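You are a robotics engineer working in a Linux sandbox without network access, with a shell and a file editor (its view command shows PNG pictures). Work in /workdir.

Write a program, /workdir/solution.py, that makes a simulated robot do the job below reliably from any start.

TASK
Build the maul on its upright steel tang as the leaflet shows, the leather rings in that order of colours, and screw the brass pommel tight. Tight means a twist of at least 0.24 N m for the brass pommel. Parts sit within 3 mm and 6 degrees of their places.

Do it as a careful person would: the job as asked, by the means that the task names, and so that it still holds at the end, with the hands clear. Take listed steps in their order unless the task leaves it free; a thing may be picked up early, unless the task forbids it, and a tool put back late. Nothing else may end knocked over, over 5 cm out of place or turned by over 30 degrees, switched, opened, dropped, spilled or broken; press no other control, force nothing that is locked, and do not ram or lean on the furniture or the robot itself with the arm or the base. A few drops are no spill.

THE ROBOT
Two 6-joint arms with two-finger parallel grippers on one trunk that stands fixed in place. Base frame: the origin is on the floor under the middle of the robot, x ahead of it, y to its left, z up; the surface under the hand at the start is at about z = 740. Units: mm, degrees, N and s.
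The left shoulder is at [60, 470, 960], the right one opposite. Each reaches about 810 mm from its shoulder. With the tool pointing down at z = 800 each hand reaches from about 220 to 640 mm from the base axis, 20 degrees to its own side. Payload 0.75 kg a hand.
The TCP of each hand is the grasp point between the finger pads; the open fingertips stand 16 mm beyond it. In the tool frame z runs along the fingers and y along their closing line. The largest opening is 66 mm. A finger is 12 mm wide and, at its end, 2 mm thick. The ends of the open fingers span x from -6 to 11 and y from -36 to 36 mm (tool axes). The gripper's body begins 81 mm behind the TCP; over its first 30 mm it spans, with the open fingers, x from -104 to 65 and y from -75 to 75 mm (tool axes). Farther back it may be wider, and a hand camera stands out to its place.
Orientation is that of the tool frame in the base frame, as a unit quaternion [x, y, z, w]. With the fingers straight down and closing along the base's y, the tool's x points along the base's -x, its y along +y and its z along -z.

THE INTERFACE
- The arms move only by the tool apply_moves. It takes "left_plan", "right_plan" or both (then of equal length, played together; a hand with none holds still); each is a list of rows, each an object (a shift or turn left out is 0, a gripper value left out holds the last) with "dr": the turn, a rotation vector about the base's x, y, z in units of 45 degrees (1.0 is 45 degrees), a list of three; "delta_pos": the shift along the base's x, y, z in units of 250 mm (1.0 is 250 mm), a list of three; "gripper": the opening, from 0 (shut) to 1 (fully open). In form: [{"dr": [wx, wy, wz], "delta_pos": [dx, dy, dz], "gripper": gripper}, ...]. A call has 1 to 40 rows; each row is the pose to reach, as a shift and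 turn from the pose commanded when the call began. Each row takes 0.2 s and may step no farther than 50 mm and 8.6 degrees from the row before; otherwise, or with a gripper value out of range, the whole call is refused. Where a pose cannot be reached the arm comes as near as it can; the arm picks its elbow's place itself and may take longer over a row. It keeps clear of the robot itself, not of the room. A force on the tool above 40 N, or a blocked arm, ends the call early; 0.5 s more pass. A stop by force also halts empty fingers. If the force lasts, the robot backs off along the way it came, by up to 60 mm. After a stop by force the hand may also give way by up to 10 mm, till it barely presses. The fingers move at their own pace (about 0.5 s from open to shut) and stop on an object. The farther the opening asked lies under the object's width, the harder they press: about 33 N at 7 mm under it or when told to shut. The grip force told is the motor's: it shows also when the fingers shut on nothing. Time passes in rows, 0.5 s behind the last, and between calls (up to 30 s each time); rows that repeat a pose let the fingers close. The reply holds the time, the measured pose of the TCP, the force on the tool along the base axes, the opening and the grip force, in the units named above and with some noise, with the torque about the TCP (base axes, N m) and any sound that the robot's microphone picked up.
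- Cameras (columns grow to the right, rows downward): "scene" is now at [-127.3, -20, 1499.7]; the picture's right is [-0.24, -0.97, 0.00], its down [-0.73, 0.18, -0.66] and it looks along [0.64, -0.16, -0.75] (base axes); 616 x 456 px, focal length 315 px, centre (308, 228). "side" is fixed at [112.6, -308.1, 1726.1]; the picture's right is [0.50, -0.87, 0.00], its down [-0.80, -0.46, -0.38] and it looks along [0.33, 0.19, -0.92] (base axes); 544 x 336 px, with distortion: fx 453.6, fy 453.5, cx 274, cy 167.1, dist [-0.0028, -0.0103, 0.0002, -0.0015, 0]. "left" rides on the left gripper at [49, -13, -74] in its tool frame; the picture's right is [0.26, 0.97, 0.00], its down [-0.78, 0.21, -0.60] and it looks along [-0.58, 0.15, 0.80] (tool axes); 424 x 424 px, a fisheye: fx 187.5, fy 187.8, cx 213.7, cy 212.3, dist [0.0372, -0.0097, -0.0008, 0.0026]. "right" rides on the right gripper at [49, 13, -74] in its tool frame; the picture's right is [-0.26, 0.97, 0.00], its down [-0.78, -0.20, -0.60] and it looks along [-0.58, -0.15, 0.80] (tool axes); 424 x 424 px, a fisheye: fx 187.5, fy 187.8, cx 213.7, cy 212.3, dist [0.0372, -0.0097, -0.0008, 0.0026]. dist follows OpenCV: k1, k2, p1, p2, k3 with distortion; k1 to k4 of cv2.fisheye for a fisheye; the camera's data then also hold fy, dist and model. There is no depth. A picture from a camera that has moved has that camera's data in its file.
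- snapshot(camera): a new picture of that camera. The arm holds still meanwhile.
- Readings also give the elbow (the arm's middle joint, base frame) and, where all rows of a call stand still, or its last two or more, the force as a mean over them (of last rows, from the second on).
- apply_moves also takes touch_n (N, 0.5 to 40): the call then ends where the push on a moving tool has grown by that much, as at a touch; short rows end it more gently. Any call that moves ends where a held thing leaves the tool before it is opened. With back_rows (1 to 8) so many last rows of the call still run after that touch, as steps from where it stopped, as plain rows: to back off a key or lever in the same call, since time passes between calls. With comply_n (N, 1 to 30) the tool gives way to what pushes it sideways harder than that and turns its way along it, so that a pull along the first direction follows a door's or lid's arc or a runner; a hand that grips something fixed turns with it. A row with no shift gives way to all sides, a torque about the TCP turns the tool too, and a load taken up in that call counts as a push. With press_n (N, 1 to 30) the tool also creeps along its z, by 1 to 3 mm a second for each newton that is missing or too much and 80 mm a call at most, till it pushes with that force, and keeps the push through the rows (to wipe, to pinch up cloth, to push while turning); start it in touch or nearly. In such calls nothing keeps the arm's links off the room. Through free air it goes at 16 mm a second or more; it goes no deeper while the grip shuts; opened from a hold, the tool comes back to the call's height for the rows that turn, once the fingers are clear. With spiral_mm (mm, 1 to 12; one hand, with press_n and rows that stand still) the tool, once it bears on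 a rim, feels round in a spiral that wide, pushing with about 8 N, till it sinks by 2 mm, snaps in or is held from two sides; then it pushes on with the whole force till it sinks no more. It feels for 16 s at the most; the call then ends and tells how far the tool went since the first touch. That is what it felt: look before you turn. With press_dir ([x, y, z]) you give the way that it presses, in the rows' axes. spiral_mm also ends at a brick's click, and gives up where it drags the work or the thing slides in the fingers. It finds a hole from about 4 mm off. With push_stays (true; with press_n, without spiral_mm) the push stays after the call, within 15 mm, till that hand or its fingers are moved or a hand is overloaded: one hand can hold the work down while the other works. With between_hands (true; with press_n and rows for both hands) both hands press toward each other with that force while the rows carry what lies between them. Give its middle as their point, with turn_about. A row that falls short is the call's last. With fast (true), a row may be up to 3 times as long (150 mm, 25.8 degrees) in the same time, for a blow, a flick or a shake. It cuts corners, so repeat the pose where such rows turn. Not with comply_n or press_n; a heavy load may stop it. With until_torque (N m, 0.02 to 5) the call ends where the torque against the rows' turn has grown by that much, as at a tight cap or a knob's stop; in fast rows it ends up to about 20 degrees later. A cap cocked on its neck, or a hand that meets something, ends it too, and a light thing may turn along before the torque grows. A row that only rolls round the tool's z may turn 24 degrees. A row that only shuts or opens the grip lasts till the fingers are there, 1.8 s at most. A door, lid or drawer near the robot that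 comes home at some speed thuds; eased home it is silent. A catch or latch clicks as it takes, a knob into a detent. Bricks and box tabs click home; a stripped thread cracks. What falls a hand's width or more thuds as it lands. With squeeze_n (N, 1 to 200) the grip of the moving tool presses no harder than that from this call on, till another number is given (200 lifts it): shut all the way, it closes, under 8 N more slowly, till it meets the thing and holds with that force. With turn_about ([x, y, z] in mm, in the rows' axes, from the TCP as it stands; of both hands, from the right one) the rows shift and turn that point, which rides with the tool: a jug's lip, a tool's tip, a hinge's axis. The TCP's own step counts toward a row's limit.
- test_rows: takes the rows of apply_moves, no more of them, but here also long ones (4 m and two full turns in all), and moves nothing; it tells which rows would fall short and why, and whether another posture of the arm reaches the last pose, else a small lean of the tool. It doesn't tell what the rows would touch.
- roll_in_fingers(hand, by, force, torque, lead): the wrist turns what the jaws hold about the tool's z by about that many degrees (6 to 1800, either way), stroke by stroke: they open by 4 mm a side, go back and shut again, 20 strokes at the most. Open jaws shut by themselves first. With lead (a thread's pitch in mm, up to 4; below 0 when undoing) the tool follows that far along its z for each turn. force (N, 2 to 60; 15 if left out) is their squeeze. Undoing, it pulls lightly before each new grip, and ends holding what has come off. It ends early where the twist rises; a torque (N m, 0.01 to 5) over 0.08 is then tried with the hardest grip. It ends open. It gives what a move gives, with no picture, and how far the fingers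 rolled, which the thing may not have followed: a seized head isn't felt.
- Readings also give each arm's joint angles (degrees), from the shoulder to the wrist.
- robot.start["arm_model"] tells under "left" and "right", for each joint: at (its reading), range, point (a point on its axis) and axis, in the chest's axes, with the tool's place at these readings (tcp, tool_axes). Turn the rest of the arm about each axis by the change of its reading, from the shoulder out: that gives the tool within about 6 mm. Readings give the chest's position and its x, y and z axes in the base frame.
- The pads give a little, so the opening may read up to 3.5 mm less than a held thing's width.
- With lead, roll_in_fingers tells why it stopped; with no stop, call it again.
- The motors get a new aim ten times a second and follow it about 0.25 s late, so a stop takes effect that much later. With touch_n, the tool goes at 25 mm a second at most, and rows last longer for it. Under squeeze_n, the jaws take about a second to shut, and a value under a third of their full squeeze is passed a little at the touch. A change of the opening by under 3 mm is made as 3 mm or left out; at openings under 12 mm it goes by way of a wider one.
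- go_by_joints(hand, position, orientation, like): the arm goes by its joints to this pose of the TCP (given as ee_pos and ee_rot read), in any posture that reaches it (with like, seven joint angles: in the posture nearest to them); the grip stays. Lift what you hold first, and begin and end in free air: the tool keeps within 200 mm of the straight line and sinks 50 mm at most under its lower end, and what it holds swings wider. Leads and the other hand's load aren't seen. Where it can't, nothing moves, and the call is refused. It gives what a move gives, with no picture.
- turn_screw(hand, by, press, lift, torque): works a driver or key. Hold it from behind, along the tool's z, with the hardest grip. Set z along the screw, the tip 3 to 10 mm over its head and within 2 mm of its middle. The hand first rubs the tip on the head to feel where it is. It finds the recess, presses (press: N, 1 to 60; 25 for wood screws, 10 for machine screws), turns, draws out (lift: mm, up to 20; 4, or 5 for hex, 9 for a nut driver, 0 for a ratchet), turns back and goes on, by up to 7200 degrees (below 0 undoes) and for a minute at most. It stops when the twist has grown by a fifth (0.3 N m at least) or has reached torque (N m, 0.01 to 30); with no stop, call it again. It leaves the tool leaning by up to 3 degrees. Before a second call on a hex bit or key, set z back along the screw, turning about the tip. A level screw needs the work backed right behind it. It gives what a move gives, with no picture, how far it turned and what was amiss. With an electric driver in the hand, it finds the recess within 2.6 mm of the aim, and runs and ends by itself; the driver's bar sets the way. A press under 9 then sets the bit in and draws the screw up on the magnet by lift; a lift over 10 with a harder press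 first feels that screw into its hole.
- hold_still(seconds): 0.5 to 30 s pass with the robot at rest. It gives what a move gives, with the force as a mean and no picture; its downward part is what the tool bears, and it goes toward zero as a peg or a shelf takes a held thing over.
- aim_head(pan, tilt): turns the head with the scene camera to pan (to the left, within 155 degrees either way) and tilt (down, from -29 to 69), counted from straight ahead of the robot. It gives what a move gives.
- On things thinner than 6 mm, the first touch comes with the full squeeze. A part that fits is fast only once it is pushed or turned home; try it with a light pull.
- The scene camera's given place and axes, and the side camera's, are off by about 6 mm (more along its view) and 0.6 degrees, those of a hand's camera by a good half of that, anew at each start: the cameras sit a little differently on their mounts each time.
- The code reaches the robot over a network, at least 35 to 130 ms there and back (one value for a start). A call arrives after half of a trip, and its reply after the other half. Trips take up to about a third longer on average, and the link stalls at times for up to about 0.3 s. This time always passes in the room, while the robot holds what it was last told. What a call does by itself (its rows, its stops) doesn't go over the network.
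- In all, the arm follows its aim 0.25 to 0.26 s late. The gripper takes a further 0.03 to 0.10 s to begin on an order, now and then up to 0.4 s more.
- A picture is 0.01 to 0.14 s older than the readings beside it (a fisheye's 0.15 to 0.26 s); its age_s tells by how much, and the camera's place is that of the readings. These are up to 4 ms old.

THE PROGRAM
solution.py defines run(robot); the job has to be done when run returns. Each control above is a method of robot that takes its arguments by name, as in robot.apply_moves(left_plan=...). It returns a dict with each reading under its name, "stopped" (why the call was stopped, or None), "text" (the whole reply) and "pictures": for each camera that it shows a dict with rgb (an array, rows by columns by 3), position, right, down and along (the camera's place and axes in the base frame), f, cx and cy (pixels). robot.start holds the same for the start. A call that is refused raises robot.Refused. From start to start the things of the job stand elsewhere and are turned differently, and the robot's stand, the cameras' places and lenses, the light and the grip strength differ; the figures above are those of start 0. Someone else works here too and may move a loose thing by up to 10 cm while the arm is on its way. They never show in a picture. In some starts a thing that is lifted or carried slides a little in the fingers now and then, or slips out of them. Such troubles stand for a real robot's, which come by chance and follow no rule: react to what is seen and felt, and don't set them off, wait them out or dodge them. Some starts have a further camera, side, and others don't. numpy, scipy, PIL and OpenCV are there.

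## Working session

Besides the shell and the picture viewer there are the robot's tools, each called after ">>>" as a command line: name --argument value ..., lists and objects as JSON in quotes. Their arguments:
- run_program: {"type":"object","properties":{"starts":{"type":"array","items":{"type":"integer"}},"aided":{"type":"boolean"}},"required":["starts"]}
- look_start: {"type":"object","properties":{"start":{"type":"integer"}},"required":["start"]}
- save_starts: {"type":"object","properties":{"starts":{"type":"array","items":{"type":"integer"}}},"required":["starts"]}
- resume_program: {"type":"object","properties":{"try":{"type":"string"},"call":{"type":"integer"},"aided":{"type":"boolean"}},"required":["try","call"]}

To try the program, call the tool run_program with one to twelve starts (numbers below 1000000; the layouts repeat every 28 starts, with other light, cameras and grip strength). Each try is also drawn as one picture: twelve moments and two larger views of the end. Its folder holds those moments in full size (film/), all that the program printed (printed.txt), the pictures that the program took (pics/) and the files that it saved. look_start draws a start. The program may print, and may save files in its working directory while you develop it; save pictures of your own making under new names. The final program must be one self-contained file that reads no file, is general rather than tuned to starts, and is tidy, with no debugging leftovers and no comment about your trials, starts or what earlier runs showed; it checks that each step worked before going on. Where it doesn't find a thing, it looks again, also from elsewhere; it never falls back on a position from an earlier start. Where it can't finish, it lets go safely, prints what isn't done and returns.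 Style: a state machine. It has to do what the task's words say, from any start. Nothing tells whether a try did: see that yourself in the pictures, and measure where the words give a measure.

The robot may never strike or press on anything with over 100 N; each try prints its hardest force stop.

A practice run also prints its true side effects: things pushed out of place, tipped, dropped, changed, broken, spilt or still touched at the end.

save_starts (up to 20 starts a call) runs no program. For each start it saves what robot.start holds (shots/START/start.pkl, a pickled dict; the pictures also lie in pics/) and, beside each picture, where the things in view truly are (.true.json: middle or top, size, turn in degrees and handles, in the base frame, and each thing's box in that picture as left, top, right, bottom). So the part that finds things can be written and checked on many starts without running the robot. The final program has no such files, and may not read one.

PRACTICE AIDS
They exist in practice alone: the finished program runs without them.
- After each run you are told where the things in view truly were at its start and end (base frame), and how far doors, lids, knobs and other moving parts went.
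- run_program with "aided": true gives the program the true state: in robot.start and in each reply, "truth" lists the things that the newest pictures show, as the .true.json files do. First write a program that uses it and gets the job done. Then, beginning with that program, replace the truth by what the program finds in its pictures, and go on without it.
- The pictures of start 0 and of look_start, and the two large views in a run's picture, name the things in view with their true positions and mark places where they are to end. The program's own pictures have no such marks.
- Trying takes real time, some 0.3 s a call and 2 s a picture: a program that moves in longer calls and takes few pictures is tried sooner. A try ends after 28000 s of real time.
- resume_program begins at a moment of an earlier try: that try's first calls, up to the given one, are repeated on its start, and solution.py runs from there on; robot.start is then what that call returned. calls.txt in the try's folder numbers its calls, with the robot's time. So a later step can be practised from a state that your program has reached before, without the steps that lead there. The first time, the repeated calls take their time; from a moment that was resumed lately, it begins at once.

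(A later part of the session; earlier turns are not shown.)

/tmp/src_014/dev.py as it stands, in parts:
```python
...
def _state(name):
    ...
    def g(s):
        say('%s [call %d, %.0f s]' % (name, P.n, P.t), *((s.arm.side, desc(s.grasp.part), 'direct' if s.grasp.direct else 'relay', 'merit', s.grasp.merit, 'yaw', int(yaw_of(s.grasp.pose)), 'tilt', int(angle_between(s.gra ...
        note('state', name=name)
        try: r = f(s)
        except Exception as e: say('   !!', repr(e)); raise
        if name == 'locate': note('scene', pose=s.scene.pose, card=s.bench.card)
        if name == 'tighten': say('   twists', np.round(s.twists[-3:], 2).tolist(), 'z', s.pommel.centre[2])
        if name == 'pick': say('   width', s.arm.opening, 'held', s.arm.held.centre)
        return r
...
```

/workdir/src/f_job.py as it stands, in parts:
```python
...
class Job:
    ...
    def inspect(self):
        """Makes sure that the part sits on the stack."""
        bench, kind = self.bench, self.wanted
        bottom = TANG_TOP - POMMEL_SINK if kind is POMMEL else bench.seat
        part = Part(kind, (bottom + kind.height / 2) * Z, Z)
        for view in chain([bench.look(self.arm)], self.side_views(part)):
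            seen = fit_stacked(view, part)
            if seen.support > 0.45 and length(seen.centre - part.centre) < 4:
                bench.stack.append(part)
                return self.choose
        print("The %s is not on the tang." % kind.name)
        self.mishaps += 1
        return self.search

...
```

```bash
cd /workdir; grep stacked runs/014_*/trace.txt | awk '{for(i=1;i<=NF;i++) if($i ~ /^s[01]\./) { if (substr($i,2)+0<0.72) print }}' | cut -c1-150; cat src/d_parts.py
```

```text
runs/014_start31/trace.txt:   stacked brown ring [ -0.4   0.2 873.4] 0 s0.57 err [-0.4  0.2 -0.6] tilt 0
runs/014_start31/trace.txt:   stacked white ring [ -0.1   0.3 909.5] 0 s0.66 err [-0.1  0.3 -0.5] tilt 0
runs/014_start34/trace.txt:   stacked brown ring [ -0.2   0.2 873.6] 0 s0.50 err [-0.2  0.2 -0.4] tilt 0
runs/014_start35/trace.txt:   stacked brown ring [  0.1  -0.2 873.8] 0 s0.59 err [ 0.1 -0.2 -0.2] tilt 0
runs/014_start40/trace.txt:   stacked brown ring [ -0.2   0.3 874.2] 0 s0.54 err [-0.2 -0.7  0.2] tilt 0
runs/014_start43/trace.txt:   stacked head [  0.7   0.1 799.1] 0 s0.66 err [-0.3  0.1  0.1] tilt 0
runs/014_start43/trace.txt:   stacked brown ring [ -0.2   0.5 862.4] 0 s0.67 err [-0.2  0.5  0.4] tilt 0
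runs/014_start43/trace.txt:   stacked brown ring [ -0.3   0.5 873.7] 0 s0.59 err [-0.3 -0.5 -0.3] tilt 0
runs/014_start44/trace.txt:   stacked brown ring [  0.3   0.5 873.2] 0 s0.60 err [ 1.3 -0.5 -0.8] tilt 0
runs/014_start46/trace.txt:   stacked head [  0.4   0.1 799.6] 0 s0.56 err [-0.6  0.1  0.6] tilt 0
runs/014_start46/trace.txt:   stacked brown ring [  0.1  -0.1 873.3] 0 s0.65 err [ 0.1 -0.1 -0.7] tilt 0
runs/014_start46/trace.txt:   stacked white ring [  0.1   0.2 885.4] 0 s0.59 err [ 1.1  0.2 -0.6] tilt 0
runs/014_start46/trace.txt:   stacked white ring [ -0.2   0.3 910. ] 0 s0.46 err [ 0.8  0.3 -0. ] tilt 0
runs/014_start48/trace.txt:   stacked brown ring [ -0.2   0.1 873.8] 0 s0.62 err [-0.2  0.1 -0.2] tilt 0
runs/014_start49/trace.txt:   stacked brown ring [ -0.3   0.7 873.8] 0 s0.53 err [ 0.7  0.7 -0.2] tilt 0
runs/014_start49/trace.txt:   stacked brown ring [  0.1  -0.1 921.2] 0 s0.71 err [ 0.1 -0.1 -0.8] tilt 0
runs/014_start50/trace.txt:   stacked brown ring [  0.7  -0.1 874. ] 0 s0.58 err [-0.3 -0.1 -0. ] tilt 0
runs/014_start50/trace.txt:   stacked white ring [  0.2   0.2 910.3] 0 s0.68 err [0.2 0.2 0.3] tilt 0
runs/014_start50/trace.txt:   stacked brown ring [ -1.4   0.7 922. ] 0 s0.35 err [-0.4 33.7 11. ] tilt 12
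runs/014_start53/trace.txt:   stacked brown ring [  0.    0.1 873.5] 0 s0.52 err [ 0.   0.1 -0.5] tilt 0
runs/014_start54/trace.txt:   stacked head [  0.1   1.  799.1] 0 s0.60 err [0.1 0.  0.1] tilt 0
runs/014_start54/trace.txt:   stacked brown ring [ -0.7   1.3 874.2] 0 s0.62 err [0.3 0.3 0.2] tilt 0
runs/014_start54/trace.txt:   stacked white ring [ -0.1   0.3 886.3] 0 s0.66 err [-0.1  0.3  0.3] tilt 0
runs/014_start54/trace.txt:   stacked white ring [ -0.2   0.4 910.9] 0 s0.60 err [-0.2 -0.6  0.9] tilt 0
# ---------------------------------------------------------------- seeing the parts

# Shades as logarithms relative to the mat's colour: least and most light, redness, blueness, spread.
SHADES = {
    "mat": [(-0.9, 0.3, 0.0, 0.0, 0.06)],
    "table": [(-1.7, -0.9, 0.72, -0.16, 0.04), (-1.0, -0.3, 0.67, -0.09, 0.045), (-0.5, 0.1, 0.56, 0.02, 0.04)],
    "wood": [(-0.2, 0.45, 0.66, -0.29, 0.07)],
    "black": [(-3.5, -1.4, 0.1, 0.0, 0.18), (-3.5, -0.25, 0.42, 0.12, 0.07)],
    "brown": [(-2.7, -1.3, 1.05, -0.35, 0.14), (-1.3, -0.4, 0.91, -0.18, 0.075), (-0.3, 0.3, 0.73, 0.0, 0.06)],
    "red": [(-2.9, -1.4, 2.1, 0.1, 0.28), (-1.6, -0.4, 1.6, 0.17, 0.18), (-0.6, 0.2, 1.15, 0.17, 0.1)],
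    "white": [(-0.15, 1.3, 0.43, 0.06, 0.07)],
    "brass": [(-1.3, -0.1, 0.47, -1.3, 0.25), (-0.3, 0.9, 0.6, -0.68, 0.18), (0.4, 1.3, 0.48, -0.22, 0.08)],
    "blue": [(-2.2, -0.8, -0.25, 0.78, 0.17), (-0.8, 0.1, 0.13, 0.6, 0.12)],
    "green": [(-1.3, -0.6, -0.45, -0.26, 0.12), (-0.6, -0.1, -0.11, -0.14, 0.06)],
}
PART_COLOURS = list(RINGS) + ["brass"]
CELL = 3.0
PLAN_X, PLAN_Y = np.arange(-290, 200, CELL), np.arange(-520, 520, CELL)
SURE, LEAST_SCALE = 0.45, 0.4


def tones(rgb, reference):
    """Light, redness and blueness of colours, relative to another in the same picture."""
    logs = np.log((rgb + 3) / (reference + 3))
    return np.stack([logs[..., 1], logs[..., 0] - logs[..., 1], logs[..., 2] - logs[..., 1]], -1)


def likeness(tone, colour):
    light, misfits = tone[..., 0], []
    grain = (0.02 * np.exp(-light)) ** 2
    for darkest, lightest, redness, blueness, spread in SHADES[colour]:
        misfits.append(((tone[..., 1] - redness) ** 2 + (tone[..., 2] - blueness) ** 2) / (spread ** 2 + grain)
                       + (light - np.clip(light, darkest, lightest)) ** 2 / 0.015)
    return 1 / (1 + (np.min(misfits, 0) / 4) ** 2)


def disc_mean(plan, inner, outer):
    span = CELL * np.arange(-int(outer / CELL), int(outer / CELL) + 1)
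    radius = np.hypot(span[:, None], span)
    kernel = ((radius >= inner) & (radius <= outer)).astype(np.float32)
    return cv2.filter2D(plan, -1, kernel / kernel.sum(), borderType=cv2.BORDER_CONSTANT)


def plan_of(views, colours, levels, known):
    """Maps of how much of each colour the pictures show on some levels, leaving out known things.

    The maps are weighted by how well each place shows; the last map is that weight.
    """
    plans = np.zeros((len(colours) + 1, len(PLAN_X), len(PLAN_Y)), np.float32)
    for view in views:
        tone = tones(cv2.GaussianBlur(view.rgb, (0, 0), 0.7), view.mat_colour)
        likes = {colour: likeness(tone, colour) for colour in SHADES}
        total = sum(likes.values()) + 0.02
        free = view.free.copy()
        for thing in known:
            view.hide(thing.surface(10), 2, free)
        for z in levels:
            spots = grid(PLAN_X, PLAN_Y, [z])
            pixels, distance = view.project(spots), length(spots - view.eye)
            weight = view.sample(pixels, free) * (view.focal[0] * max(view.eye[2] - z, 0) / distance ** 2) ** 2
            shares = [view.sample(pixels, (likes[colour] / total).astype(np.float32)) for colour in colours]
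            plans += (np.array(shares + [np.ones(len(spots))]) * weight).reshape(plans.shape)
    return plans


def peaks(score, least):
    """The local maxima of a map as (value, spot)."""
    tops = (score > least) & (score == cv2.dilate(score, np.ones((9, 9))))
    return [(score[i, j], np.array([PLAN_X[i], PLAN_Y[j], 0])) for i, j in np.argwhere(tops)]


def spot_head(views, known):
    white, weight = plan_of(views, ["white"], MAT_Z + np.array([5, 20, 35, 50]), known)
    score = disc_mean(white, 0, 25) / (disc_mean(weight, 0, 25) + 0.03)
    score[(PLAN_X > MAT_HIGH[0] + 15) | (PLAN_X < MAT_LOW[0] - 35)] = 0
    return [(value, spot, HEAD) for value, spot in peaks(score, 0.3)]


def spot_small_parts(views, known):
    *plans, weight = plan_of(views, PART_COLOURS, [MAT_Z + 7], known)
    inner, outer = disc_mean(weight, 0, 14) + 0.003, disc_mean(weight, 26, 34) + 0.003
    found = []
    for colour, plan in zip(PART_COLOURS, plans):
        score = disc_mean(plan, 0, 14) / inner - 1.2 * disc_mean(plan, 26, 34) / outer
        for kind in [RINGS[colour]] if colour in RINGS else [COLLAR, POMMEL]:
            found += [(value, spot, kind) for value, spot in peaks(score, 0.08)]
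    return found


def leaning(kind, rim, outward, tilt):
    """A part that rests on the table and leans on the mat's rim."""
    sine, cosine = np.sin(np.radians(tilt)), np.cos(np.radians(tilt))
    z = TABLE_Z + kind.height / 2 * cosine + kind.radius * sine
    beyond = (kind.height / 2 - (z - MAT_Z) * cosine) / sine
    return Part(kind, rim + beyond * outward + z * Z, cosine * Z + sine * outward)


def rests(kind, spot):
    """The ways a part may rest near a spot, each with the covariance of its twist."""
    spot = spot * [1, 1, 0]
    level = MAT_Z if on_mat(spot, -4) else TABLE_Z
    slack = np.diag(np.square([0.1, 0.1, 0.1, 6, 6, 0.1]))
    ways = [(Part(kind, spot + (level + kind.height / 2) * Z, Z), slack)]
    for outward in (X, Y, -X, -Y):
        beyond = spot @ outward - max(MAT_LOW @ outward[:2], MAT_HIGH @ outward[:2])
        if -8 < beyond < kind.radius + 10 and kind is not HEAD:
            part, steeper = (leaning(kind, spot - beyond * outward, outward, tilt) for tilt in (35, 45))
            along = np.cross(Z, outward)
            freedoms = np.array([np.r_[10 * along, steeper.centre - part.centre], np.r_[0, 0, 0, 6 * along]])
            ways.append((part, freedoms.T @ freedoms + np.diag(np.square([1.5, 1.5, 1.5, 1, 1, 0.6]))))
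    for yaw in range(0, 360 if kind is POMMEL else 180, 45):
        ways.append((Part(kind, spot + (level + kind.radius) * Z, heading(yaw)),
                     slack + np.diag([0, 0, 25.0 ** 2, 0, 0, 0])))
    return ways


def silhouette(view, part):
    surface = part.surface()
    pixels = view.project(surface)
    hull = cv2.convexHull(pixels.astype(np.float32), returnPoints=False)[:, 0]
    hull = np.r_[hull, hull[0]]
    along = np.r_[0, np.cumsum(length(np.diff(pixels[hull], axis=0)))]
    at = np.linspace(0, along[-1], int(np.clip(along[-1] / 3, 12, 70)), endpoint=False)

    def points(where):
        return np.stack([np.interp(where % along[-1], along, c) for c in surface[hull].T], 1)

    return Outline(points(at), unit(points(at + 1) - points(at - 1)), np.tile(part.centre, (len(at), 1)))


def silhouette_edges(view, part, reach):
    """The silhouette's points, the edges near them, their normals, how clear each is, and which show."""
    outline = silhouette(view, part)
    pixels, normal, colours, free = profiles(view, outline, reach + 2.5)
    tone = tones(colours, view.mat_colour)
    like, ground = likeness(tone, part.kind.colour), np.maximum(likeness(tone, "mat"), likeness(tone, "table"))
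    change = length(tones(colours[:, 8:-2] + 5, colours[:, 2:-8] + 5) * [0.4, 1, 1])
    inside = np.maximum(like, 0.3 * (1 - ground))
    strength = (change / (change + 0.25) * np.maximum(inside[:, :-10], inside[:, 1:-9])
                * (1 - 0.7 * like[:, 10:] + 0.5 * ground[:, 10:]) * (free[:, :-10] & free[:, 10:]))
    edges = step_place(pixels, normal, colours, strength.argmax(1), 11, 0.4)
    return outline.points, edges, normal, strength.max(1) / 0.25, free[:, free.shape[1] // 2]


def hole_edges(view, part, reach):
    """The same for the rim of the hole, where the picture shows that large enough."""
    facing = unit(view.eye - part.centre) @ part.axis
    size = HOLE_RADIUS * abs(facing) * view.scale(part.centre)
    along = np.sign(facing) * part.kind.height / 2
    rim = part.circle(HOLE_RADIUS, along, int(np.clip(4 * size, 10, 24)))
    middle = np.tile(part.centre + along * part.axis, (len(rim), 1))
    outline = Outline(rim, unit(np.cross(part.axis, rim - middle)), middle)
    pixels, normal, colours, free = profiles(view, outline, min(reach, round(size)) + 2.5)
    light = np.log(colours.max(-1) + 8)
    strength = light[:, 8:-2] - light[:, 2:-8]
    usable = free.all(1) & (size > 2.2) & (facing < 0 or part.kind is not POMMEL) & (not part.threaded)
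    edges = step_place(pixels, normal, colours, strength.argmax(1), 11, 1.0)
    return rim, edges, normal, usable * strength.max(1) / 0.4, usable


def colour_shown(view, part):
    """How much a part looks like its colour. Glare can whiten a face, so its wall has to agree."""
    kind, toward = part.kind, unit(view.eye - part.centre)
    facing, colours = toward @ part.axis, PART_COLOURS + ["mat", "table"]
    wall = part.circle(kind.radius, 0, 36)
    sides = ((wall[unit(wall - part.centre) @ unit(toward - facing * part.axis) > 0.5],
              kind.height * np.sqrt(max(1 - facing ** 2, 0))),
             (part.circle(0.68 * kind.radius, np.sign(facing) * kind.height / 2, 16), kind.radius * abs(facing)))
    logs, total = np.zeros(len(colours)), 0.0
    for points, size in sides:
        pixels = view.project(points)
        tone = tones(view.sample(pixels)[view.sample(pixels, view.free) > 0.99], view.mat_colour)
        if len(tone):
            weight = np.clip(size * view.scale(part.centre) - 1.5, 0.05, 3) * min(len(tone), 4)
            logs += weight * np.log([likeness(tone, colour).mean() + 0.02 for colour in colours])
            total += weight
    likes = np.exp(logs / total) if total else logs
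    return likes[colours.index(kind.colour)] / max(*likes, 0.3)


def hole_shown(view, part):
    """Whether a spot near the middle of the face toward the camera differs from the face all round it."""
    facing = unit(view.eye - part.centre) @ part.axis
    along = np.sign(facing) * part.kind.height / 2
    face, middle = (view.sample(view.project(part.circle(radius, along, 12))) + 5
                    for radius in (0.68 * part.kind.radius, 2.0))
    contrast = np.sort(length(tones(face, middle[:, None])))[:, 2].max()
    return HOLE_RADIUS * abs(facing) * view.scale(part.centre) > 1 and contrast > 0.3


def fit_part(views, part, spread, reaches):
    """Fits a part's edges to pictures, searching within each reach in turn.

    spread is the covariance of the part's twist; one more unknown is how much blur swells the outline.
    The result tells how far the pictures bear it out.
    """
    home, unknowns = pose_of(np.eye(3), part.centre), np.zeros(7)
    prior = np.linalg.inv(block_diag(spread, 0.25 ** 2))
    for reach in reaches:
        motion = twisted(home, unknowns[:6]) @ inverse(home)
        matches = []
        for view in views:
            span = max(2, round(reach * view.scale(part.centre)))
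            points, edges, normal, clear, free = map(np.concatenate, zip(
                *(find(view, part.moved(motion), span) for find in (silhouette_edges, hole_edges))))
            found = clear > 0.25
            matches.append((view, carry(inverse(motion), points[found]) - part.centre, edges[found],
                            normal[found], np.full(found.sum(), span / 4),
                            np.minimum(clear[found], 1) / max(free.sum(), 0.4 * len(free))))

        def misfits(x):
            poses = twisted(home, x[:, :6])[:, None]
            return [np.sum((view.project(carry(poses, points)) - edges) * normal, -1) + x[:, 6:]
                    for view, points, edges, normal, *_ in matches]

        unknowns, _, _ = refine(lambda x: np.concatenate(misfits(x), -1), unknowns, prior,
                                np.concatenate([match[4] for match in matches]))
    fitted = part.moved(twisted(home, unknowns[:6]) @ inverse(home))
    supports = [np.sum(weights / (1 + (errors / (0.45 + 0.5 * view.scale(part.centre))) ** 4))
                * colour_shown(view, fitted)
                for errors, (view, *_, weights) in zip(misfits(unknowns[None]), matches)]
    fitted.support = np.mean(sorted(supports)[-2:])
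    return fitted


def fit_held(view, part, closing):
    """Where a part is that was gripped as given, or None.

    It can only have slid along the pads, mostly down, or turned between them.
    """
    along = np.outer(closing, closing)
    spread = block_diag(np.eye(3) + 6.0 ** 2 * along,
                        0.4 ** 2 * np.eye(3) + 0.8 ** 2 * (np.eye(3) - along) + 2.5 ** 2 * np.outer(Z, Z))
    best = fit_part([view], part, spread, (2.5, 2, 1.5))
    bar = max(best.support + 0.1, SURE)
    for drop, lean in grid((0, 3, 7), (0, -15, 15)) if best.support < 0.8 else ():
        start = Part(part.kind, part.centre - drop * Z, about(closing, lean) @ part.axis)
        fitted = fit_part([view], start, spread, (4, 2, 1.5))
        if fitted.support > bar:
            best, bar = fitted, fitted.support
    return best if best.support > 0.3 else None


def fit_stacked(view, part):
    return fit_part([view], part, np.diag(np.square([0.3, 0.3, 0.3, 0.7, 0.7, 3])), (4, 2, 1.5))


def best_views(views, point, blockers):
    """Up to three pictures that show a point largest, with nothing in the way."""
    def worth(view):
        sight = point + np.outer(np.linspace(0, 1, 80), view.eye - point)
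        around = view.project(point + 10 * heading(np.arange(0, 360, 45)))
        shown = view.sample(around, view.free).mean() > 0.7 and view.eye[2] > point[2] + 15
        return view.scale(point) * (shown and all(thing.distance(sight).min() > 6 for thing in blockers))

    worths = np.array([worth(view) for view in views] + [0])
    return [views[k] for k in np.argsort(-worths)[:3] if worths[k] > max(0.55 * worths.max(), LEAST_SCALE)]


def recognise(views, kind, spot):
    """The best fit of a part near a spot; the usual ways to rest come first."""
    best = None
    for part, spread in rests(kind, spot):
        unusual = part.axis[2] < 0.5
        if unusual and best.support > 0.62:
            break
        fitted = fit_part(views, part, spread, (16, 12, 7, 4, 2) if kind is HEAD else (7, 4, 2, 1.5))
        fitted.support *= 0.82 if unusual else 1
        if best is None or fitted.support > best.support:
            best = fitted
    return best


def review(views, parts, fixed, card):
    """The list of loose parts, brought up to date by new pictures.

    A known part that fits them only fairly has to hold its place against the new finds.
    """
    def showing(point, others):
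        return best_views(views, point, fixed + [p for p in others if p.kind is HEAD])

    kept, doubtful = [], []
    for part in parts:
        shown = showing(part.centre, [other for other in parts if other is not part])
        seen = recognise(shown, part.kind, part.centre) if shown and shown[0].scale(part.centre) > 0.6 else part
        if seen is part or seen.support > 0.78:
            kept.append(seen)
        elif seen.support > min(0.3, 0.75 * part.support):
            doubtful.append(seen if seen.support > SURE else replace(part, support=seen.support))
    for spot_some in (spot_head, spot_small_parts):
        fits = [part for part in doubtful if (part.kind is HEAD) == (spot_some is spot_head)]
        for _, spot, kind in sorted(spot_some(views, fixed + kept), key=lambda found: -found[0])[:45]:
            spot = spot + (MAT_Z + kind.height / 2) * Z
            shown = showing(spot, kept)
            if (shown and card_distance(card, spot) > 0 and np.abs(spot[:2]).max() > BLOCK_HALF + 5
                    and all(other.distance(spot) > 8 for other in fixed + kept)):
                fit = recognise(shown, kind, spot)
                if kind in RINGS.values() and not any(hole_shown(view, fit) for view in shown):
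                    fit.support *= 0.55
                if fit.support > SURE and card_distance(card, fit.surface()).min() > -3:
                    fits.append(fit)
        for part in sorted(fits, key=lambda fit: -fit.support):
            if all(other.distance(part.centre) > 4 for other in fixed + kept):
                kept.append(part)
    return kept


# ---------------------------------------------------------------- reading the leaflet

CARD_HALF, CARD_HEIGHT, CARD_UP = 210.0, 265.0, unit([134, 0, 265])
CARD_COLUMNS, CARD_PITCH, FIRST_DRAWING = 5, np.array([79.5, -87.0]), np.array([-159.0, 233.0])
RING_STEPS = range(3, 11)
# Printed colours: redness and blueness for their darkness, and an eighth of that darkness.
INKS = {"black": (0.04, -0.03, 0.17), "brown": (0.2, -0.11, 0.18), "red": (0.47, -0.02, 0.22),
        "white": (0.06, -0.2, 0.07), "blue": (-0.3, 0.4, 0.17), "green": (-0.35, -0.15, 0.15)}


def on_card(card, spots):
    """Points on the leaflet's face, given rightward and upward from the middle of its foot."""
    return carry(card[..., None, :, :], spots[:, :1] * -Y + spots[:, 1:] * CARD_UP)


def card_distance(card, points):
    x, y, z = np.moveaxis(carry(inverse(card), points), -1, 0)
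    return np.maximum.reduce([CARD_UP[0] * z - CARD_UP[2] * x, np.abs(y) - CARD_HALF, z - CARD_HEIGHT])


def find_card(view):
    """The pose of the leaflet's foot, by its light rim against the table, or None."""
    rim = np.vstack([grid(np.linspace(10 - CARD_HALF, CARD_HALF - 10, 16), [0]),
                     grid([-CARD_HALF, CARD_HALF], np.linspace(15, 110, 6))])
    inward = np.where(rim[:, 1:] > 0, -np.sign(rim) * [1, 0], [0, 1])
    light = np.log(cv2.GaussianBlur(view.rgb.min(-1), (0, 0), 1) + 20)
    best = np.array([200.0, 0, 0])
    for step, count in ((10, 12), (3, 4), (1, 3)):
        places = best + step * grid(*[range(-count, count + 1)] * 3) * [1, 1.3, 0.25]
        cards = pose_of(about(Z, places[:, 2]), places * [1, 1, 0] + TABLE_Z * Z)
        inner, outer = (view.sample(view.project(on_card(cards, rim + side * (2 + step / 2) * inward)), light)
                        for side in (1, -1))
        contrast = (inner - outer).mean(1)
        best = places[contrast.argmax()]
    return cards[contrast.argmax()] if contrast.max() > 0.25 else None


def read_ring(views, card, step):
    """The kind of ring that is drawn in a step of the leaflet, if that is clear."""
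    middle = FIRST_DRAWING + CARD_PITCH * [step % CARD_COLUMNS, step // CARD_COLUMNS]
    points = on_card(card, middle + grid(range(-32, 33), range(-14, 15)))
    readings = []
    for view in views:
        pixels = view.project(points)
        if view.sample(pixels, view.free).mean() > 0.97 and TANG.distance(
                np.linspace(view.eye, points.mean(0), 100)).min() > 12:
            patch = view.sample(pixels).reshape(65, 29, 3)
            inks = cv2.blur(patch, (9, 17))[20:-20, 4:-4].reshape(-1, 3)
            light, redness, blueness = tones(inks[inks.sum(1).argmin()], np.percentile(patch, 75, (0, 1)))
            if light < -0.2:
                readings.append((-view.scale(points[0]), redness / -light, blueness / -light, -light / 8))
    if readings:
        misfits = length(np.array(list(INKS.values())) - np.median(sorted(readings)[:3], 0)[1:])
        if misfits.min() < 0.75 * np.sort(misfits)[1]:
            return RINGS[list(INKS)[misfits.argmin()]]
    return None
```

```bash
cd /workdir; sed -i 's/seen.support > 0.45 and length(seen.centre - part.centre) < 4/seen.support > 0.4 and length(seen.centre - part.centre) < 4/' src/f_job.py; sed -i "s/np.round(s.twists\[-3:\], 2).tolist()/np.round(s.twists[-1:], 2).tolist()/" src/dev.py; sh build.sh dev.py
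```

```text
(no output)
```

>>> run_program --starts '[28,29,33,36,37,41,42,44,49,50,52,55]' --aided true

```text
start 28: the program ran to its end; ended at 867 s after 441 calls; force stops 0; side effects: none; picture: runs/015_start28/film.png
truly, at the start (base frame, mm): maul head middle [513.0, 39.0, 787.0], turned -141.0 degrees; brass collar middle [554.0, -360.0, 757.0], turned 39.0 degrees; leather grip ring middle [441.0, 92.0, 758.0], turned -90.0 degrees; leather grip ring middle [385.0, -476.0, 758.0], turned -62.0 degrees; leather grip ring middle [351.0, -135.0, 758.0], turned 56.0 degrees; leather grip ring middle [337.0, -417.0, 758.0], turned -85.0 degrees; leather grip ring middle [492.0, -76.0, 758.0], turned -158.0 degrees; leather grip ring middle [283.0, -169.0, 758.0], turned -8.0 degrees; leather grip ring middle [352.0, 8.0, 758.0], turned 79.0 degrees; leather grip ring middle [294.0, -347.0, 758.0], turned 32.0 degrees; brass pommel middle [504.0, -282.0, 763.0], turned -66.0 degrees; maul tang middle [466.0, -178.0, 853.0], turned -90.0 degrees; spare grip ring middle [441.0, -308.0, 758.0], turned -90.0 degrees; maul board middle [431.0, -178.0, 750.0], turned -90.0 degrees; spare grip ring middle [441.0, -48.0, 758.0], turned -90.0 degrees
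truly, at the end (base frame, mm): maul head middle [466.0, -178.0, 799.0], turned -163.0 degrees; brass collar middle [466.0, -178.0, 839.0], turned -61.0 degrees; leather grip ring middle [466.0, -178.0, 934.0], turned -116.0 degrees; leather grip ring middle [466.0, -178.0, 922.0], turned -155.0 degrees; leather grip ring middle [466.0, -178.0, 874.0], turned 117.0 degrees; leather grip ring middle [466.0, -178.0, 910.0], turned -173.0 degrees; leather grip ring middle [466.0, -178.0, 898.0], turned -142.0 degrees; leather grip ring middle [466.0, -178.0, 886.0], turned -175.0 degrees; leather grip ring middle [466.0, -178.0, 862.0], turned -19.0 degrees; leather grip ring middle [466.0, -178.0, 850.0], turned 87.0 degrees; brass pommel middle [466.0, -178.0, 951.0], turned 168.0 degrees; spare grip ring middle [441.0, -308.0, 758.0], turned -90.0 degrees
The leaflet's rings: black, brown, brown, white, red, white, brown, black
Done: the maul is built and its pommel is tight.
calls 441 time 867 cpu 20

start 29: the program ran to its end; ended at 844 s after 448 calls; force stops 0; side effects: none; picture: runs/015_start29/film.png
truly, at the start (base frame, mm): maul head middle [612.0, -78.0, 787.0], turned -153.0 degrees; brass collar middle [556.0, -417.0, 757.0], turned 149.0 degrees; leather grip ring middle [491.0, 42.0, 758.0], turned -90.0 degrees; leather grip ring middle [432.0, -544.0, 758.0], turned 32.0 degrees; leather grip ring middle [372.0, -134.0, 758.0], turned 157.0 degrees; leather grip ring middle [343.0, -475.0, 758.0], turned 102.0 degrees; leather grip ring middle [344.0, -245.0, 758.0], turned -73.0 degrees; leather grip ring middle [367.0, -30.0, 758.0], turned 165.0 degrees; leather grip ring middle [400.0, -195.0, 758.0], turned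 158.0 degrees; leather grip ring middle [357.0, -300.0, 758.0], turned -51.0 degrees; brass pommel middle [603.0, -302.0, 763.0], turned 174.0 degrees; spare grip ring middle [491.0, -98.0, 758.0], turned -90.0 degrees; maul tang middle [516.0, -228.0, 853.0], turned -90.0 degrees; spare grip ring middle [491.0, -358.0, 758.0], turned -90.0 degrees; maul board middle [481.0, -228.0, 750.0], turned -90.0 degrees
truly, at the end (base frame, mm): maul head middle [516.0, -228.0, 799.0], turned -114.0 degrees; brass collar middle [516.0, -228.0, 839.0], turned 49.0 degrees; leather grip ring middle [516.0, -228.0, 934.0], turned -116.0 degrees; leather grip ring middle [516.0, -228.0, 922.0], turned -174.0 degrees; leather grip ring middle [516.0, -228.0, 862.0], turned -102.0 degrees; leather grip ring middle [516.0, -228.0, 910.0], turned 37.0 degrees; leather grip ring middle [516.0, -228.0, 898.0], turned 138.0 degrees; leather grip ring middle [516.0, -228.0, 886.0], turned 113.0 degrees; leather grip ring middle [516.0, -228.0, 874.0], turned -135.0 degrees; leather grip ring middle [516.0, -228.0, 850.0], turned -147.0 degrees; brass pommel middle [516.0, -228.0, 951.0], turned 114.0 degrees; spare grip ring middle [491.0, -358.0, 758.0], turned -90.0 degrees
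make_room: the left arm cannot go there in a line
The leaflet's rings: black, brown, brown, white, red, white, brown, black
Done: the maul is built and its pommel is tight.
calls 448 time 844 cpu 20

start 33: the program ran to its end; ended at 1156 s after 582 calls; force stops 0; side effects: none; picture: runs/015_start33/film.png
truly, at the start (base frame, mm): maul head middle [690.0, 170.0, 787.0], turned -70.0 degrees; brass collar middle [698.0, -328.0, 757.0], turned 131.0 degrees; leather grip ring middle [591.0, 242.0, 758.0], turned -90.0 degrees; leather grip ring middle [521.0, -353.0, 758.0], turned 121.0 degrees; leather grip ring middle [460.0, -93.0, 758.0], turned 31.0 degrees; leather grip ring middle [620.0, -388.0, 758.0], turned 77.0 degrees; leather grip ring middle [500.0, 274.0, 758.0], turned -90.0 degrees; leather grip ring middle [473.0, 210.0, 758.0], turned 162.0 degrees; leather grip ring middle [439.0, -280.0, 758.0], turned 77.0 degrees; leather grip ring middle [460.0, -155.0, 758.0], turned -2.0 degrees; brass pommel middle [659.0, -138.0, 763.0], turned -162.0 degrees; maul tang middle [616.0, -28.0, 853.0], turned -90.0 degrees; spare grip ring middle [591.0, -158.0, 758.0], turned -90.0 degrees; maul board middle [581.0, -28.0, 750.0], turned -90.0 degrees; spare grip ring middle [591.0, 102.0, 758.0], turned -90.0 degrees
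truly, at the end (base frame, mm): maul head middle [616.0, -29.0, 799.0], turned -124.0 degrees; brass collar middle [616.0, -28.0, 839.0], turned 170.0 degrees; leather grip ring middle [617.0, -28.0, 934.0], turned -94.0 degrees; leather grip ring middle [616.0, -28.0, 862.0], turned -120.0 degrees; leather grip ring middle [616.0, -28.0, 874.0], turned 92.0 degrees; leather grip ring middle [616.0, -28.0, 886.0], turned 166.0 degrees; leather grip ring middle [616.0, -28.0, 898.0], turned -31.0 degrees; leather grip ring middle [616.0, -28.0, 910.0], turned 78.0 degrees; leather grip ring middle [616.0, -28.0, 922.0], turned -154.0 degrees; leather grip ring middle [616.0, -28.0, 850.0], turned 75.0 degrees; brass pommel middle [616.0, -28.0, 951.0], turned 154.0 degrees
The leaflet's rings: black, brown, brown, white, red, white, brown, black
Done: the maul is built and its pommel is tight.
calls 582 time 1156 cpu 23

start 36: the program ran to its end; ended at 1036 s after 551 calls; force stops 0; side effects: none; picture: runs/015_start36/film.png
truly, at the start (base frame, mm): maul head middle [644.0, 154.0, 787.0], turned 34.0 degrees; brass collar middle [662.0, -201.0, 757.0], turned -36.0 degrees; leather grip ring middle [541.0, 292.0, 758.0], turned -90.0 degrees; leather grip ring middle [385.0, -189.0, 758.0], turned 23.0 degrees; leather grip ring middle [420.0, -103.0, 758.0], turned 146.0 degrees; leather grip ring middle [419.0, -244.0, 758.0], turned -3.0 degrees; leather grip ring middle [401.0, 25.0, 758.0], turned -151.0 degrees; leather grip ring middle [416.0, 185.0, 758.0], turned 178.0 degrees; leather grip ring middle [472.0, -197.0, 758.0], turned 179.0 degrees; leather grip ring middle [410.0, -29.0, 758.0], turned -13.0 degrees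; brass pommel middle [607.0, -276.0, 763.0], turned 151.0 degrees; spare grip ring middle [541.0, 152.0, 758.0], turned -90.0 degrees; maul tang middle [566.0, 22.0, 853.0], turned -90.0 degrees; maul board middle [531.0, 22.0, 750.0], turned -90.0 degrees; spare grip ring middle [541.0, -108.0, 758.0], turned -90.0 degrees
truly, at the end (base frame, mm): maul head middle [566.0, 22.0, 799.0], turned -34.0 degrees; brass collar middle [566.0, 22.0, 839.0], turned 2.0 degrees; leather grip ring middle [566.0, 22.0, 934.0], turned 150.0 degrees; leather grip ring middle [566.0, 22.0, 922.0], turned -105.0 degrees; leather grip ring middle [566.0, 22.0, 862.0], turned -27.0 degrees; leather grip ring middle [566.0, 22.0, 910.0], turned -123.0 degrees; leather grip ring middle [566.0, 22.0, 898.0], turned 177.0 degrees; leather grip ring middle [566.0, 22.0, 886.0], turned 64.0 degrees; leather grip ring middle [566.0, 22.0, 874.0], turned 98.0 degrees; leather grip ring middle [566.0, 22.0, 850.0], turned -35.0 degrees; brass pommel middle [566.0, 22.0, 951.0], turned 73.0 degrees
The leaflet's rings: black, brown, brown, white, red, white, brown, black
Done: the maul is built and its pommel is tight.
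calls 551 time 1036 cpu 21

start 37: the program ran to its end; ended at 1045 s after 558 calls; force stops 0; side effects: none; picture: runs/015_start37/film.png
truly, at the start (base frame, mm): maul head middle [648.0, -121.0, 787.0], turned -131.0 degrees; brass collar middle [650.0, 38.0, 757.0], turned 1.0 degrees; leather grip ring middle [541.0, 242.0, 758.0], turned -90.0 degrees; leather grip ring middle [431.0, -1.0, 758.0], turned -90.0 degrees; leather grip ring middle [423.0, -145.0, 758.0], turned 87.0 degrees; leather grip ring middle [496.0, -378.0, 758.0], turned 103.0 degrees; leather grip ring middle [401.0, 155.0, 758.0], turned 129.0 degrees; leather grip ring middle [588.0, 159.0, 758.0], turned 97.0 degrees; leather grip ring middle [422.0, -66.0, 758.0], turned -39.0 degrees; leather grip ring middle [491.0, -138.0, 758.0], turned 110.0 degrees; brass pommel middle [624.0, -341.0, 763.0], turned -7.0 degrees; spare grip ring middle [541.0, 102.0, 758.0], turned -90.0 degrees; maul tang middle [566.0, -28.0, 853.0], turned -90.0 degrees; maul board middle [531.0, -28.0, 750.0], turned -90.0 degrees; spare grip ring middle [541.0, -158.0, 758.0], turned -90.0 degrees
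truly, at the end (base frame, mm): maul head middle [566.0, -28.0, 799.0], turned -172.0 degrees; brass collar middle [566.0, -28.0, 839.0], turned -17.0 degrees; leather grip ring middle [566.0, -28.0, 934.0], turned -50.0 degrees; leather grip ring middle [566.0, -28.0, 862.0], turned -74.0 degrees; leather grip ring middle [566.0, -28.0, 922.0], turned 173.0 degrees; leather grip ring middle [566.0, -28.0, 886.0], turned -122.0 degrees; leather grip ring middle [566.0, -28.0, 898.0], turned 6.0 degrees; leather grip ring middle [566.0, -28.0, 910.0], turned 32.0 degrees; leather grip ring middle [566.0, -28.0, 874.0], turned 17.0 degrees; leather grip ring middle [566.0, -28.0, 850.0], turned 170.0 degrees; brass pommel middle [566.0, -28.0, 951.0], turned 12.0 degrees
The leaflet's rings: black, brown, brown, white, red, white, brown, black
Done: the maul is built and its pommel is tight.
calls 558 time 1045 cpu 29

start 41: the program ran to its end; ended at 899 s after 485 calls; force stops 0; side effects: none; picture: runs/015_start41/film.png
truly, at the start (base frame, mm): maul head middle [575.0, 14.0, 787.0], turned -98.0 degrees; brass collar middle [548.0, -470.0, 757.0], turned 76.0 degrees; leather grip ring middle [491.0, 142.0, 758.0], turned -90.0 degrees; leather grip ring middle [435.0, -384.0, 758.0], turned -125.0 degrees; leather grip ring middle [385.0, 118.0, 758.0], turned -124.0 degrees; leather grip ring middle [360.0, -365.0, 758.0], turned -8.0 degrees; leather grip ring middle [385.0, -175.0, 758.0], turned 80.0 degrees; leather grip ring middle [343.0, 27.0, 758.0], turned -115.0 degrees; leather grip ring middle [400.0, -27.0, 758.0], turned 0.0 degrees; leather grip ring middle [416.0, -461.0, 758.0], turned -44.0 degrees;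 brass pommel middle [600.0, -181.0, 763.0], turned -81.0 degrees; maul tang middle [516.0, -128.0, 853.0], turned -90.0 degrees; maul board middle [481.0, -128.0, 750.0], turned -90.0 degrees; spare grip ring middle [491.0, 2.0, 758.0], turned -90.0 degrees; spare grip ring middle [491.0, -258.0, 758.0], turned -90.0 degrees
truly, at the end (base frame, mm): maul head middle [516.0, -128.0, 799.0], turned -111.0 degrees; brass collar middle [516.0, -128.0, 839.0], turned -9.0 degrees; leather grip ring middle [516.0, -128.0, 934.0], turned 147.0 degrees; leather grip ring middle [516.0, -128.0, 874.0], turned 120.0 degrees; leather grip ring middle [516.0, -128.0, 922.0], turned -155.0 degrees; leather grip ring middle [516.0, -128.0, 910.0], turned -109.0 degrees; leather grip ring middle [516.0, -128.0, 898.0], turned -34.0 degrees; leather grip ring middle [516.0, -128.0, 886.0], turned -114.0 degrees; leather grip ring middle [516.0, -128.0, 862.0], turned -66.0 degrees; leather grip ring middle [516.0, -128.0, 850.0], turned 86.0 degrees; brass pommel middle [516.0, -128.0, 951.0], turned -148.0 degrees
The leaflet's rings: black, brown, brown, white, red, white, brown, black
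Done: the maul is built and its pommel is tight.
calls 485 time 899 cpu 22

start 42: the program ran to its end; ended at 916 s after 489 calls; force stops 0; side effects: none; picture: runs/015_start42/film.png
truly, at the start (base frame, mm): maul head middle [548.0, 2.0, 787.0], turned -55.0 degrees; brass collar middle [509.0, -372.0, 757.0], turned 12.0 degrees; leather grip ring middle [441.0, 142.0, 758.0], turned -90.0 degrees; leather grip ring middle [380.0, -336.0, 758.0], turned -134.0 degrees; leather grip ring middle [271.0, -242.0, 755.0], turned 43.0 degrees; leather grip ring middle [348.0, -199.0, 758.0], turned 33.0 degrees; leather grip ring middle [262.0, -171.0, 752.0], turned -25.0 degrees; leather grip ring middle [483.0, -204.0, 758.0], turned 110.0 degrees; leather grip ring middle [354.0, -395.0, 758.0], turned -49.0 degrees; leather grip ring middle [271.0, -69.0, 756.0], turned -123.0 degrees; brass pommel middle [554.0, -192.0, 763.0], turned -143.0 degrees; spare grip ring middle [441.0, 2.0, 758.0], turned -90.0 degrees; maul tang middle [466.0, -128.0, 853.0], turned -90.0 degrees; spare grip ring middle [441.0, -258.0, 758.0], turned -90.0 degrees; maul board middle [431.0, -128.0, 750.0], turned -90.0 degrees; maul leaflet middle [703.0, -122.0, 873.0], turned -91.0 degrees
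truly, at the end (base frame, mm): maul head middle [466.0, -128.0, 799.0], turned -61.0 degrees; brass collar middle [466.0, -128.0, 839.0], turned 110.0 degrees; leather grip ring middle [466.0, -129.0, 934.0], turned -42.0 degrees; leather grip ring middle [466.0, -128.0, 862.0], turned 98.0 degrees; leather grip ring middle [466.0, -128.0, 874.0], turned -140.0 degrees; leather grip ring middle [466.0, -128.0, 910.0], turned 130.0 degrees; leather grip ring middle [466.0, -128.0, 898.0], turned 173.0 degrees; leather grip ring middle [466.0, -128.0, 886.0], turned 13.0 degrees; leather grip ring middle [466.0, -128.0, 922.0], turned 54.0 degrees; leather grip ring middle [466.0, -128.0, 850.0], turned 59.0 degrees; brass pommel middle [466.0, -128.0, 951.0], turned 154.0 degrees; spare grip ring middle [441.0, -258.0, 758.0], turned -90.0 degrees
The leaflet's rings: black, brown, brown, white, red, white, brown, black
Done: the maul is built and its pommel is tight.
calls 489 time 916 cpu 20

start 44: the program ran to its end; ended at 983 s after 516 calls; force stops 0; side effects: none; picture: runs/015_start44/film.png
truly, at the start (base frame, mm): maul head middle [661.0, 167.0, 787.0], turned 121.0 degrees; brass collar middle [642.0, -163.0, 757.0], turned 163.0 degrees; leather grip ring middle [541.0, 292.0, 758.0], turned -90.0 degrees; leather grip ring middle [369.0, 24.0, 754.0], turned 3.0 degrees; leather grip ring middle [495.0, 132.0, 758.0], turned 92.0 degrees; leather grip ring middle [502.0, -240.0, 758.0], turned 127.0 degrees; leather grip ring middle [384.0, 112.0, 758.0], turned -133.0 degrees; leather grip ring middle [493.0, 203.0, 758.0], turned -17.0 degrees; leather grip ring middle [431.0, -226.0, 758.0], turned 120.0 degrees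; leather grip ring middle [396.0, -118.0, 758.0], turned 109.0 degrees; brass pommel middle [676.0, -239.0, 763.0], turned -126.0 degrees; spare grip ring middle [541.0, -108.0, 758.0], turned -90.0 degrees; maul tang middle [566.0, 22.0, 853.0], turned -90.0 degrees; maul board middle [531.0, 22.0, 750.0], turned -90.0 degrees; spare grip ring middle [541.0, 152.0, 758.0], turned -90.0 degrees
truly, at the end (base frame, mm): maul head middle [567.0, 22.0, 799.0], turned 101.0 degrees; brass collar middle [566.0, 22.0, 839.0], turned 131.0 degrees; leather grip ring middle [566.0, 22.0, 850.0], turned -30.0 degrees; leather grip ring middle [567.0, 22.0, 862.0], turned 142.0 degrees; leather grip ring middle [567.0, 22.0, 874.0], turned 157.0 degrees; leather grip ring middle [566.0, 22.0, 910.0], turned 51.0 degrees; leather grip ring middle [566.0, 22.0, 898.0], turned -34.0 degrees; leather grip ring middle [566.0, 22.0, 886.0], turned 54.0 degrees; leather grip ring middle [567.0, 22.0, 922.0], turned 13.0 degrees; leather grip ring middle [566.0, 22.0, 934.0], turned 120.0 degrees; brass pommel middle [566.0, 22.0, 951.0], turned -171.0 degrees
The leaflet's rings: black, brown, brown, white, red, white, brown, black
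Done: the maul is built and its pommel is tight.
calls 516 time 983 cpu 23

start 49: the program ran to its end; ended at 998 s after 543 calls; force stops 0; side effects: none; picture: runs/015_start49/film.png
truly, at the start (base frame, mm): maul head middle [609.0, 120.0, 787.0], turned -145.0 degrees; brass collar middle [696.0, -386.0, 753.0], turned -136.0 degrees; leather grip ring middle [541.0, 192.0, 758.0], turned -90.0 degrees; leather grip ring middle [420.0, -16.0, 758.0], turned 131.0 degrees; leather grip ring middle [422.0, 191.0, 758.0], turned 140.0 degrees; leather grip ring middle [448.0, -204.0, 758.0], turned 25.0 degrees; leather grip ring middle [466.0, 106.0, 758.0], turned -69.0 degrees; leather grip ring middle [378.0, -115.0, 758.0], turned -36.0 degrees; leather grip ring middle [476.0, -342.0, 758.0], turned 167.0 degrees; leather grip ring middle [554.0, -401.0, 758.0], turned -131.0 degrees; brass pommel middle [663.0, -226.0, 763.0], turned 172.0 degrees; maul tang middle [566.0, -78.0, 853.0], turned -90.0 degrees; maul board middle [531.0, -78.0, 750.0], turned -90.0 degrees; spare grip ring middle [541.0, -208.0, 758.0], turned -90.0 degrees; spare grip ring middle [541.0, 52.0, 758.0], turned -90.0 degrees
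truly, at the end (base frame, mm): maul head middle [566.0, -78.0, 799.0], turned -173.0 degrees; brass collar middle [566.0, -78.0, 839.0], turned -77.0 degrees; leather grip ring middle [566.0, -77.0, 934.0], turned -17.0 degrees; leather grip ring middle [566.0, -78.0, 862.0], turned 147.0 degrees; leather grip ring middle [566.0, -78.0, 922.0], turned 52.0 degrees; leather grip ring middle [566.0, -78.0, 910.0], turned 115.0 degrees; leather grip ring middle [566.0, -78.0, 898.0], turned -98.0 degrees; leather grip ring middle [566.0, -78.0, 886.0], turned 67.0 degrees; leather grip ring middle [566.0, -78.0, 874.0], turned 56.0 degrees; leather grip ring middle [566.0, -77.0, 850.0], turned -18.0 degrees; brass pommel middle [566.0, -78.0, 951.0], turned 159.0 degrees
The leaflet's rings: black, brown, brown, white, red, white, brown, black
thread: the right arm did not arrive: stopped in row 6 (right hand): the held thing left the tool; the commanded pose is now the measured one
Done: the maul is built and its pommel is tight.
calls 543 time 998 cpu 35

start 50: the program ran to its end; ended at 488 s after 329 calls; force stops 0; side effects: none; picture: runs/015_start50/film.png
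truly, at the start (base frame, mm): maul head middle [567.0, -3.0, 787.0], turned -71.0 degrees; brass collar middle [597.0, -475.0, 757.0], turned -98.0 degrees; leather grip ring middle [491.0, 142.0, 758.0], turned -90.0 degrees; leather grip ring middle [310.0, -274.0, 755.0], turned 93.0 degrees; leather grip ring middle [490.0, 218.0, 758.0], turned -176.0 degrees; leather grip ring middle [438.0, -207.0, 758.0], turned 43.0 degrees; leather grip ring middle [446.0, 56.0, 758.0], turned -145.0 degrees; leather grip ring middle [320.0, -28.0, 754.0], turned 150.0 degrees; leather grip ring middle [377.0, -144.0, 758.0], turned -134.0 degrees; leather grip ring middle [536.0, -385.0, 758.0], turned -21.0 degrees; brass pommel middle [599.0, -261.0, 763.0], turned -161.0 degrees; maul tang middle [516.0, -128.0, 853.0], turned -90.0 degrees; spare grip ring middle [491.0, -258.0, 758.0], turned -90.0 degrees; maul board middle [481.0, -128.0, 750.0], turned -90.0 degrees; spare grip ring middle [491.0, 2.0, 758.0], turned -90.0 degrees; maul leaflet middle [759.0, -114.0, 873.0], turned -88.0 degrees
truly, at the end (base frame, mm): maul head middle [516.0, -127.0, 799.0], turned -74.0 degrees; brass collar middle [516.0, -128.0, 839.0], turned 37.0 degrees; leather grip ring middle [491.0, 142.0, 758.0], turned -90.0 degrees; leather grip ring middle [310.0, -274.0, 755.0], turned 93.0 degrees; leather grip ring middle [516.0, -128.0, 874.0], turned -121.0 degrees; leather grip ring middle [516.0, -127.0, 886.0], turned -57.0 degrees; leather grip ring middle [516.0, -128.0, 898.0], turned -149.0 degrees; leather grip ring middle [516.0, -128.0, 910.0], turned 15.0 degrees; leather grip ring middle [516.0, -128.0, 862.0], turned 121.0 degrees; leather grip ring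 middle [516.0, -128.0, 850.0], turned -60.0 degrees; brass pommel middle [599.0, -261.0, 763.0], turned -161.0 degrees; spare grip ring middle [491.0, -258.0, 758.0], turned -90.0 degrees; maul board middle [481.0, -128.0, 750.0], turned -90.0 degrees; maul tang middle [516.0, -128.0, 853.0], turned -90.0 degrees; spare grip ring middle [491.0, 2.0, 758.0], turned -90.0 degrees
The leaflet's rings: black, brown, brown, white, red, white, brown, black
pick: the right arm did not arrive: it fell short
approach: it found no way there; nothing moved
approach: it found no way there; nothing moved
approach: it found no way there; nothing moved
approach: it found no way there; nothing moved
approach: it found no way there; nothing moved
approach: it found no way there; nothing moved
approach: it found no way there; nothing moved
approach: it found no way there; nothing moved
approach: it found no way there; nothing moved
approach: it found no way there; nothing moved
approach: it found no way there; nothing moved
approach: it found no way there; nothing moved
approach: it found no way there; nothing moved
approach: it found no way there; nothing moved
approach: it found no way there; nothing moved
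finish: it found no way there; nothing moved
Not done: putting on brown ring, black ring, pommel.
calls 313 time 487 cpu 28

start 52: the program ran to its end; ended at 1037 s after 540 calls; force stops 0; side effects: none; picture: runs/015_start52/film.png
truly, at the start (base frame, mm): maul head middle [555.0, -98.0, 787.0], turned 21.0 degrees; brass collar middle [503.0, -265.0, 757.0], turned 26.0 degrees; leather grip ring middle [441.0, 192.0, 758.0], turned -90.0 degrees; leather grip ring middle [310.0, -126.0, 758.0], turned 8.0 degrees; leather grip ring middle [278.0, -200.0, 758.0], turned -139.0 degrees; leather grip ring middle [397.0, -421.0, 758.0], turned 89.0 degrees; leather grip ring middle [331.0, -73.0, 758.0], turned 82.0 degrees; leather grip ring middle [379.0, -162.0, 758.0], turned -24.0 degrees; leather grip ring middle [270.0, -63.0, 755.0], turned 80.0 degrees; leather grip ring middle [281.0, -327.0, 758.0], turned -92.0 degrees; brass pommel middle [569.0, -333.0, 763.0], turned 132.0 degrees; spare grip ring middle [441.0, 52.0, 758.0], turned -90.0 degrees; maul tang middle [466.0, -78.0, 853.0], turned -90.0 degrees; maul board middle [431.0, -78.0, 750.0], turned -90.0 degrees; spare grip ring middle [441.0, -208.0, 758.0], turned -90.0 degrees
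truly, at the end (base frame, mm): maul head middle [467.0, -78.0, 799.0], turned -96.0 degrees; brass collar middle [466.0, -77.0, 839.0], turned -13.0 degrees; leather grip ring middle [466.0, -78.0, 934.0], turned -21.0 degrees; leather grip ring middle [466.0, -77.0, 862.0], turned -132.0 degrees; leather grip ring middle [467.0, -78.0, 874.0], turned 107.0 degrees; leather grip ring middle [466.0, -78.0, 910.0], turned 21.0 degrees; leather grip ring middle [467.0, -78.0, 898.0], turned 15.0 degrees; leather grip ring middle [466.0, -78.0, 886.0], turned -127.0 degrees; leather grip ring middle [466.0, -78.0, 922.0], turned -68.0 degrees; leather grip ring middle [466.0, -78.0, 850.0], turned 166.0 degrees; brass pommel middle [466.0, -78.0, 951.0], turned 75.0 degrees
The leaflet's rings: black, brown, brown, white, red, white, brown, black
pick: the right arm did not arrive: stopped in row 6 (right hand): the held thing left the tool; the commanded pose is now the measured one
thread: the right arm did not arrive: stopped in row 10 (right hand): the held thing left the tool; the commanded pose is now the measured one
pick: the right arm did not arrive: stopped in row 6 (right hand): the held thing left the tool; the commanded pose is now the measured one
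Done: the maul is built and its pommel is tight.
calls 540 time 1037 cpu 27

start 55: the program ran to its end; ended at 996 s after 542 calls; force stops 0; side effects: none; picture: runs/015_start55/film.png
truly, at the start (base frame, mm): maul head middle [650.0, 82.0, 787.0], turned 5.0 degrees; brass collar middle [653.0, -125.0, 757.0], turned 28.0 degrees; leather grip ring middle [541.0, 192.0, 758.0], turned -90.0 degrees; leather grip ring middle [553.0, -321.0, 758.0], turned 129.0 degrees; leather grip ring middle [468.0, 189.0, 758.0], turned 38.0 degrees; leather grip ring middle [392.0, -151.0, 758.0], turned -144.0 degrees; leather grip ring middle [394.0, 109.0, 758.0], turned 45.0 degrees; leather grip ring middle [371.0, -41.0, 756.0], turned 162.0 degrees; leather grip ring middle [427.0, -361.0, 758.0], turned -28.0 degrees; leather grip ring middle [423.0, -259.0, 758.0], turned 43.0 degrees; brass pommel middle [646.0, -256.0, 763.0], turned -1.0 degrees; spare grip ring middle [541.0, -208.0, 758.0], turned -90.0 degrees; maul tang middle [566.0, -78.0, 853.0], turned -90.0 degrees; spare grip ring middle [541.0, 52.0, 758.0], turned -90.0 degrees; maul board middle [531.0, -78.0, 750.0], turned -90.0 degrees
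truly, at the end (base frame, mm): maul head middle [566.0, -79.0, 799.0], turned 25.0 degrees; brass collar middle [566.0, -78.0, 839.0], turned -14.0 degrees; leather grip ring middle [565.0, -78.0, 934.0], turned -17.0 degrees; leather grip ring middle [566.0, -78.0, 862.0], turned -142.0 degrees; leather grip ring middle [565.0, -78.0, 922.0], turned 151.0 degrees; leather grip ring middle [566.0, -78.0, 910.0], turned -56.0 degrees; leather grip ring middle [566.0, -78.0, 898.0], turned 19.0 degrees; leather grip ring middle [566.0, -78.0, 886.0], turned 21.0 degrees; leather grip ring middle [566.0, -78.0, 874.0], turned 106.0 degrees; leather grip ring middle [566.0, -78.0, 850.0], turned 150.0 degrees; brass pommel middle [566.0, -78.0, 951.0], turned -20.0 degrees
The leaflet's rings: black, brown, brown, white, red, white, brown, black
Done: the maul is built and its pommel is tight.
calls 542 time 996 cpu 25
```

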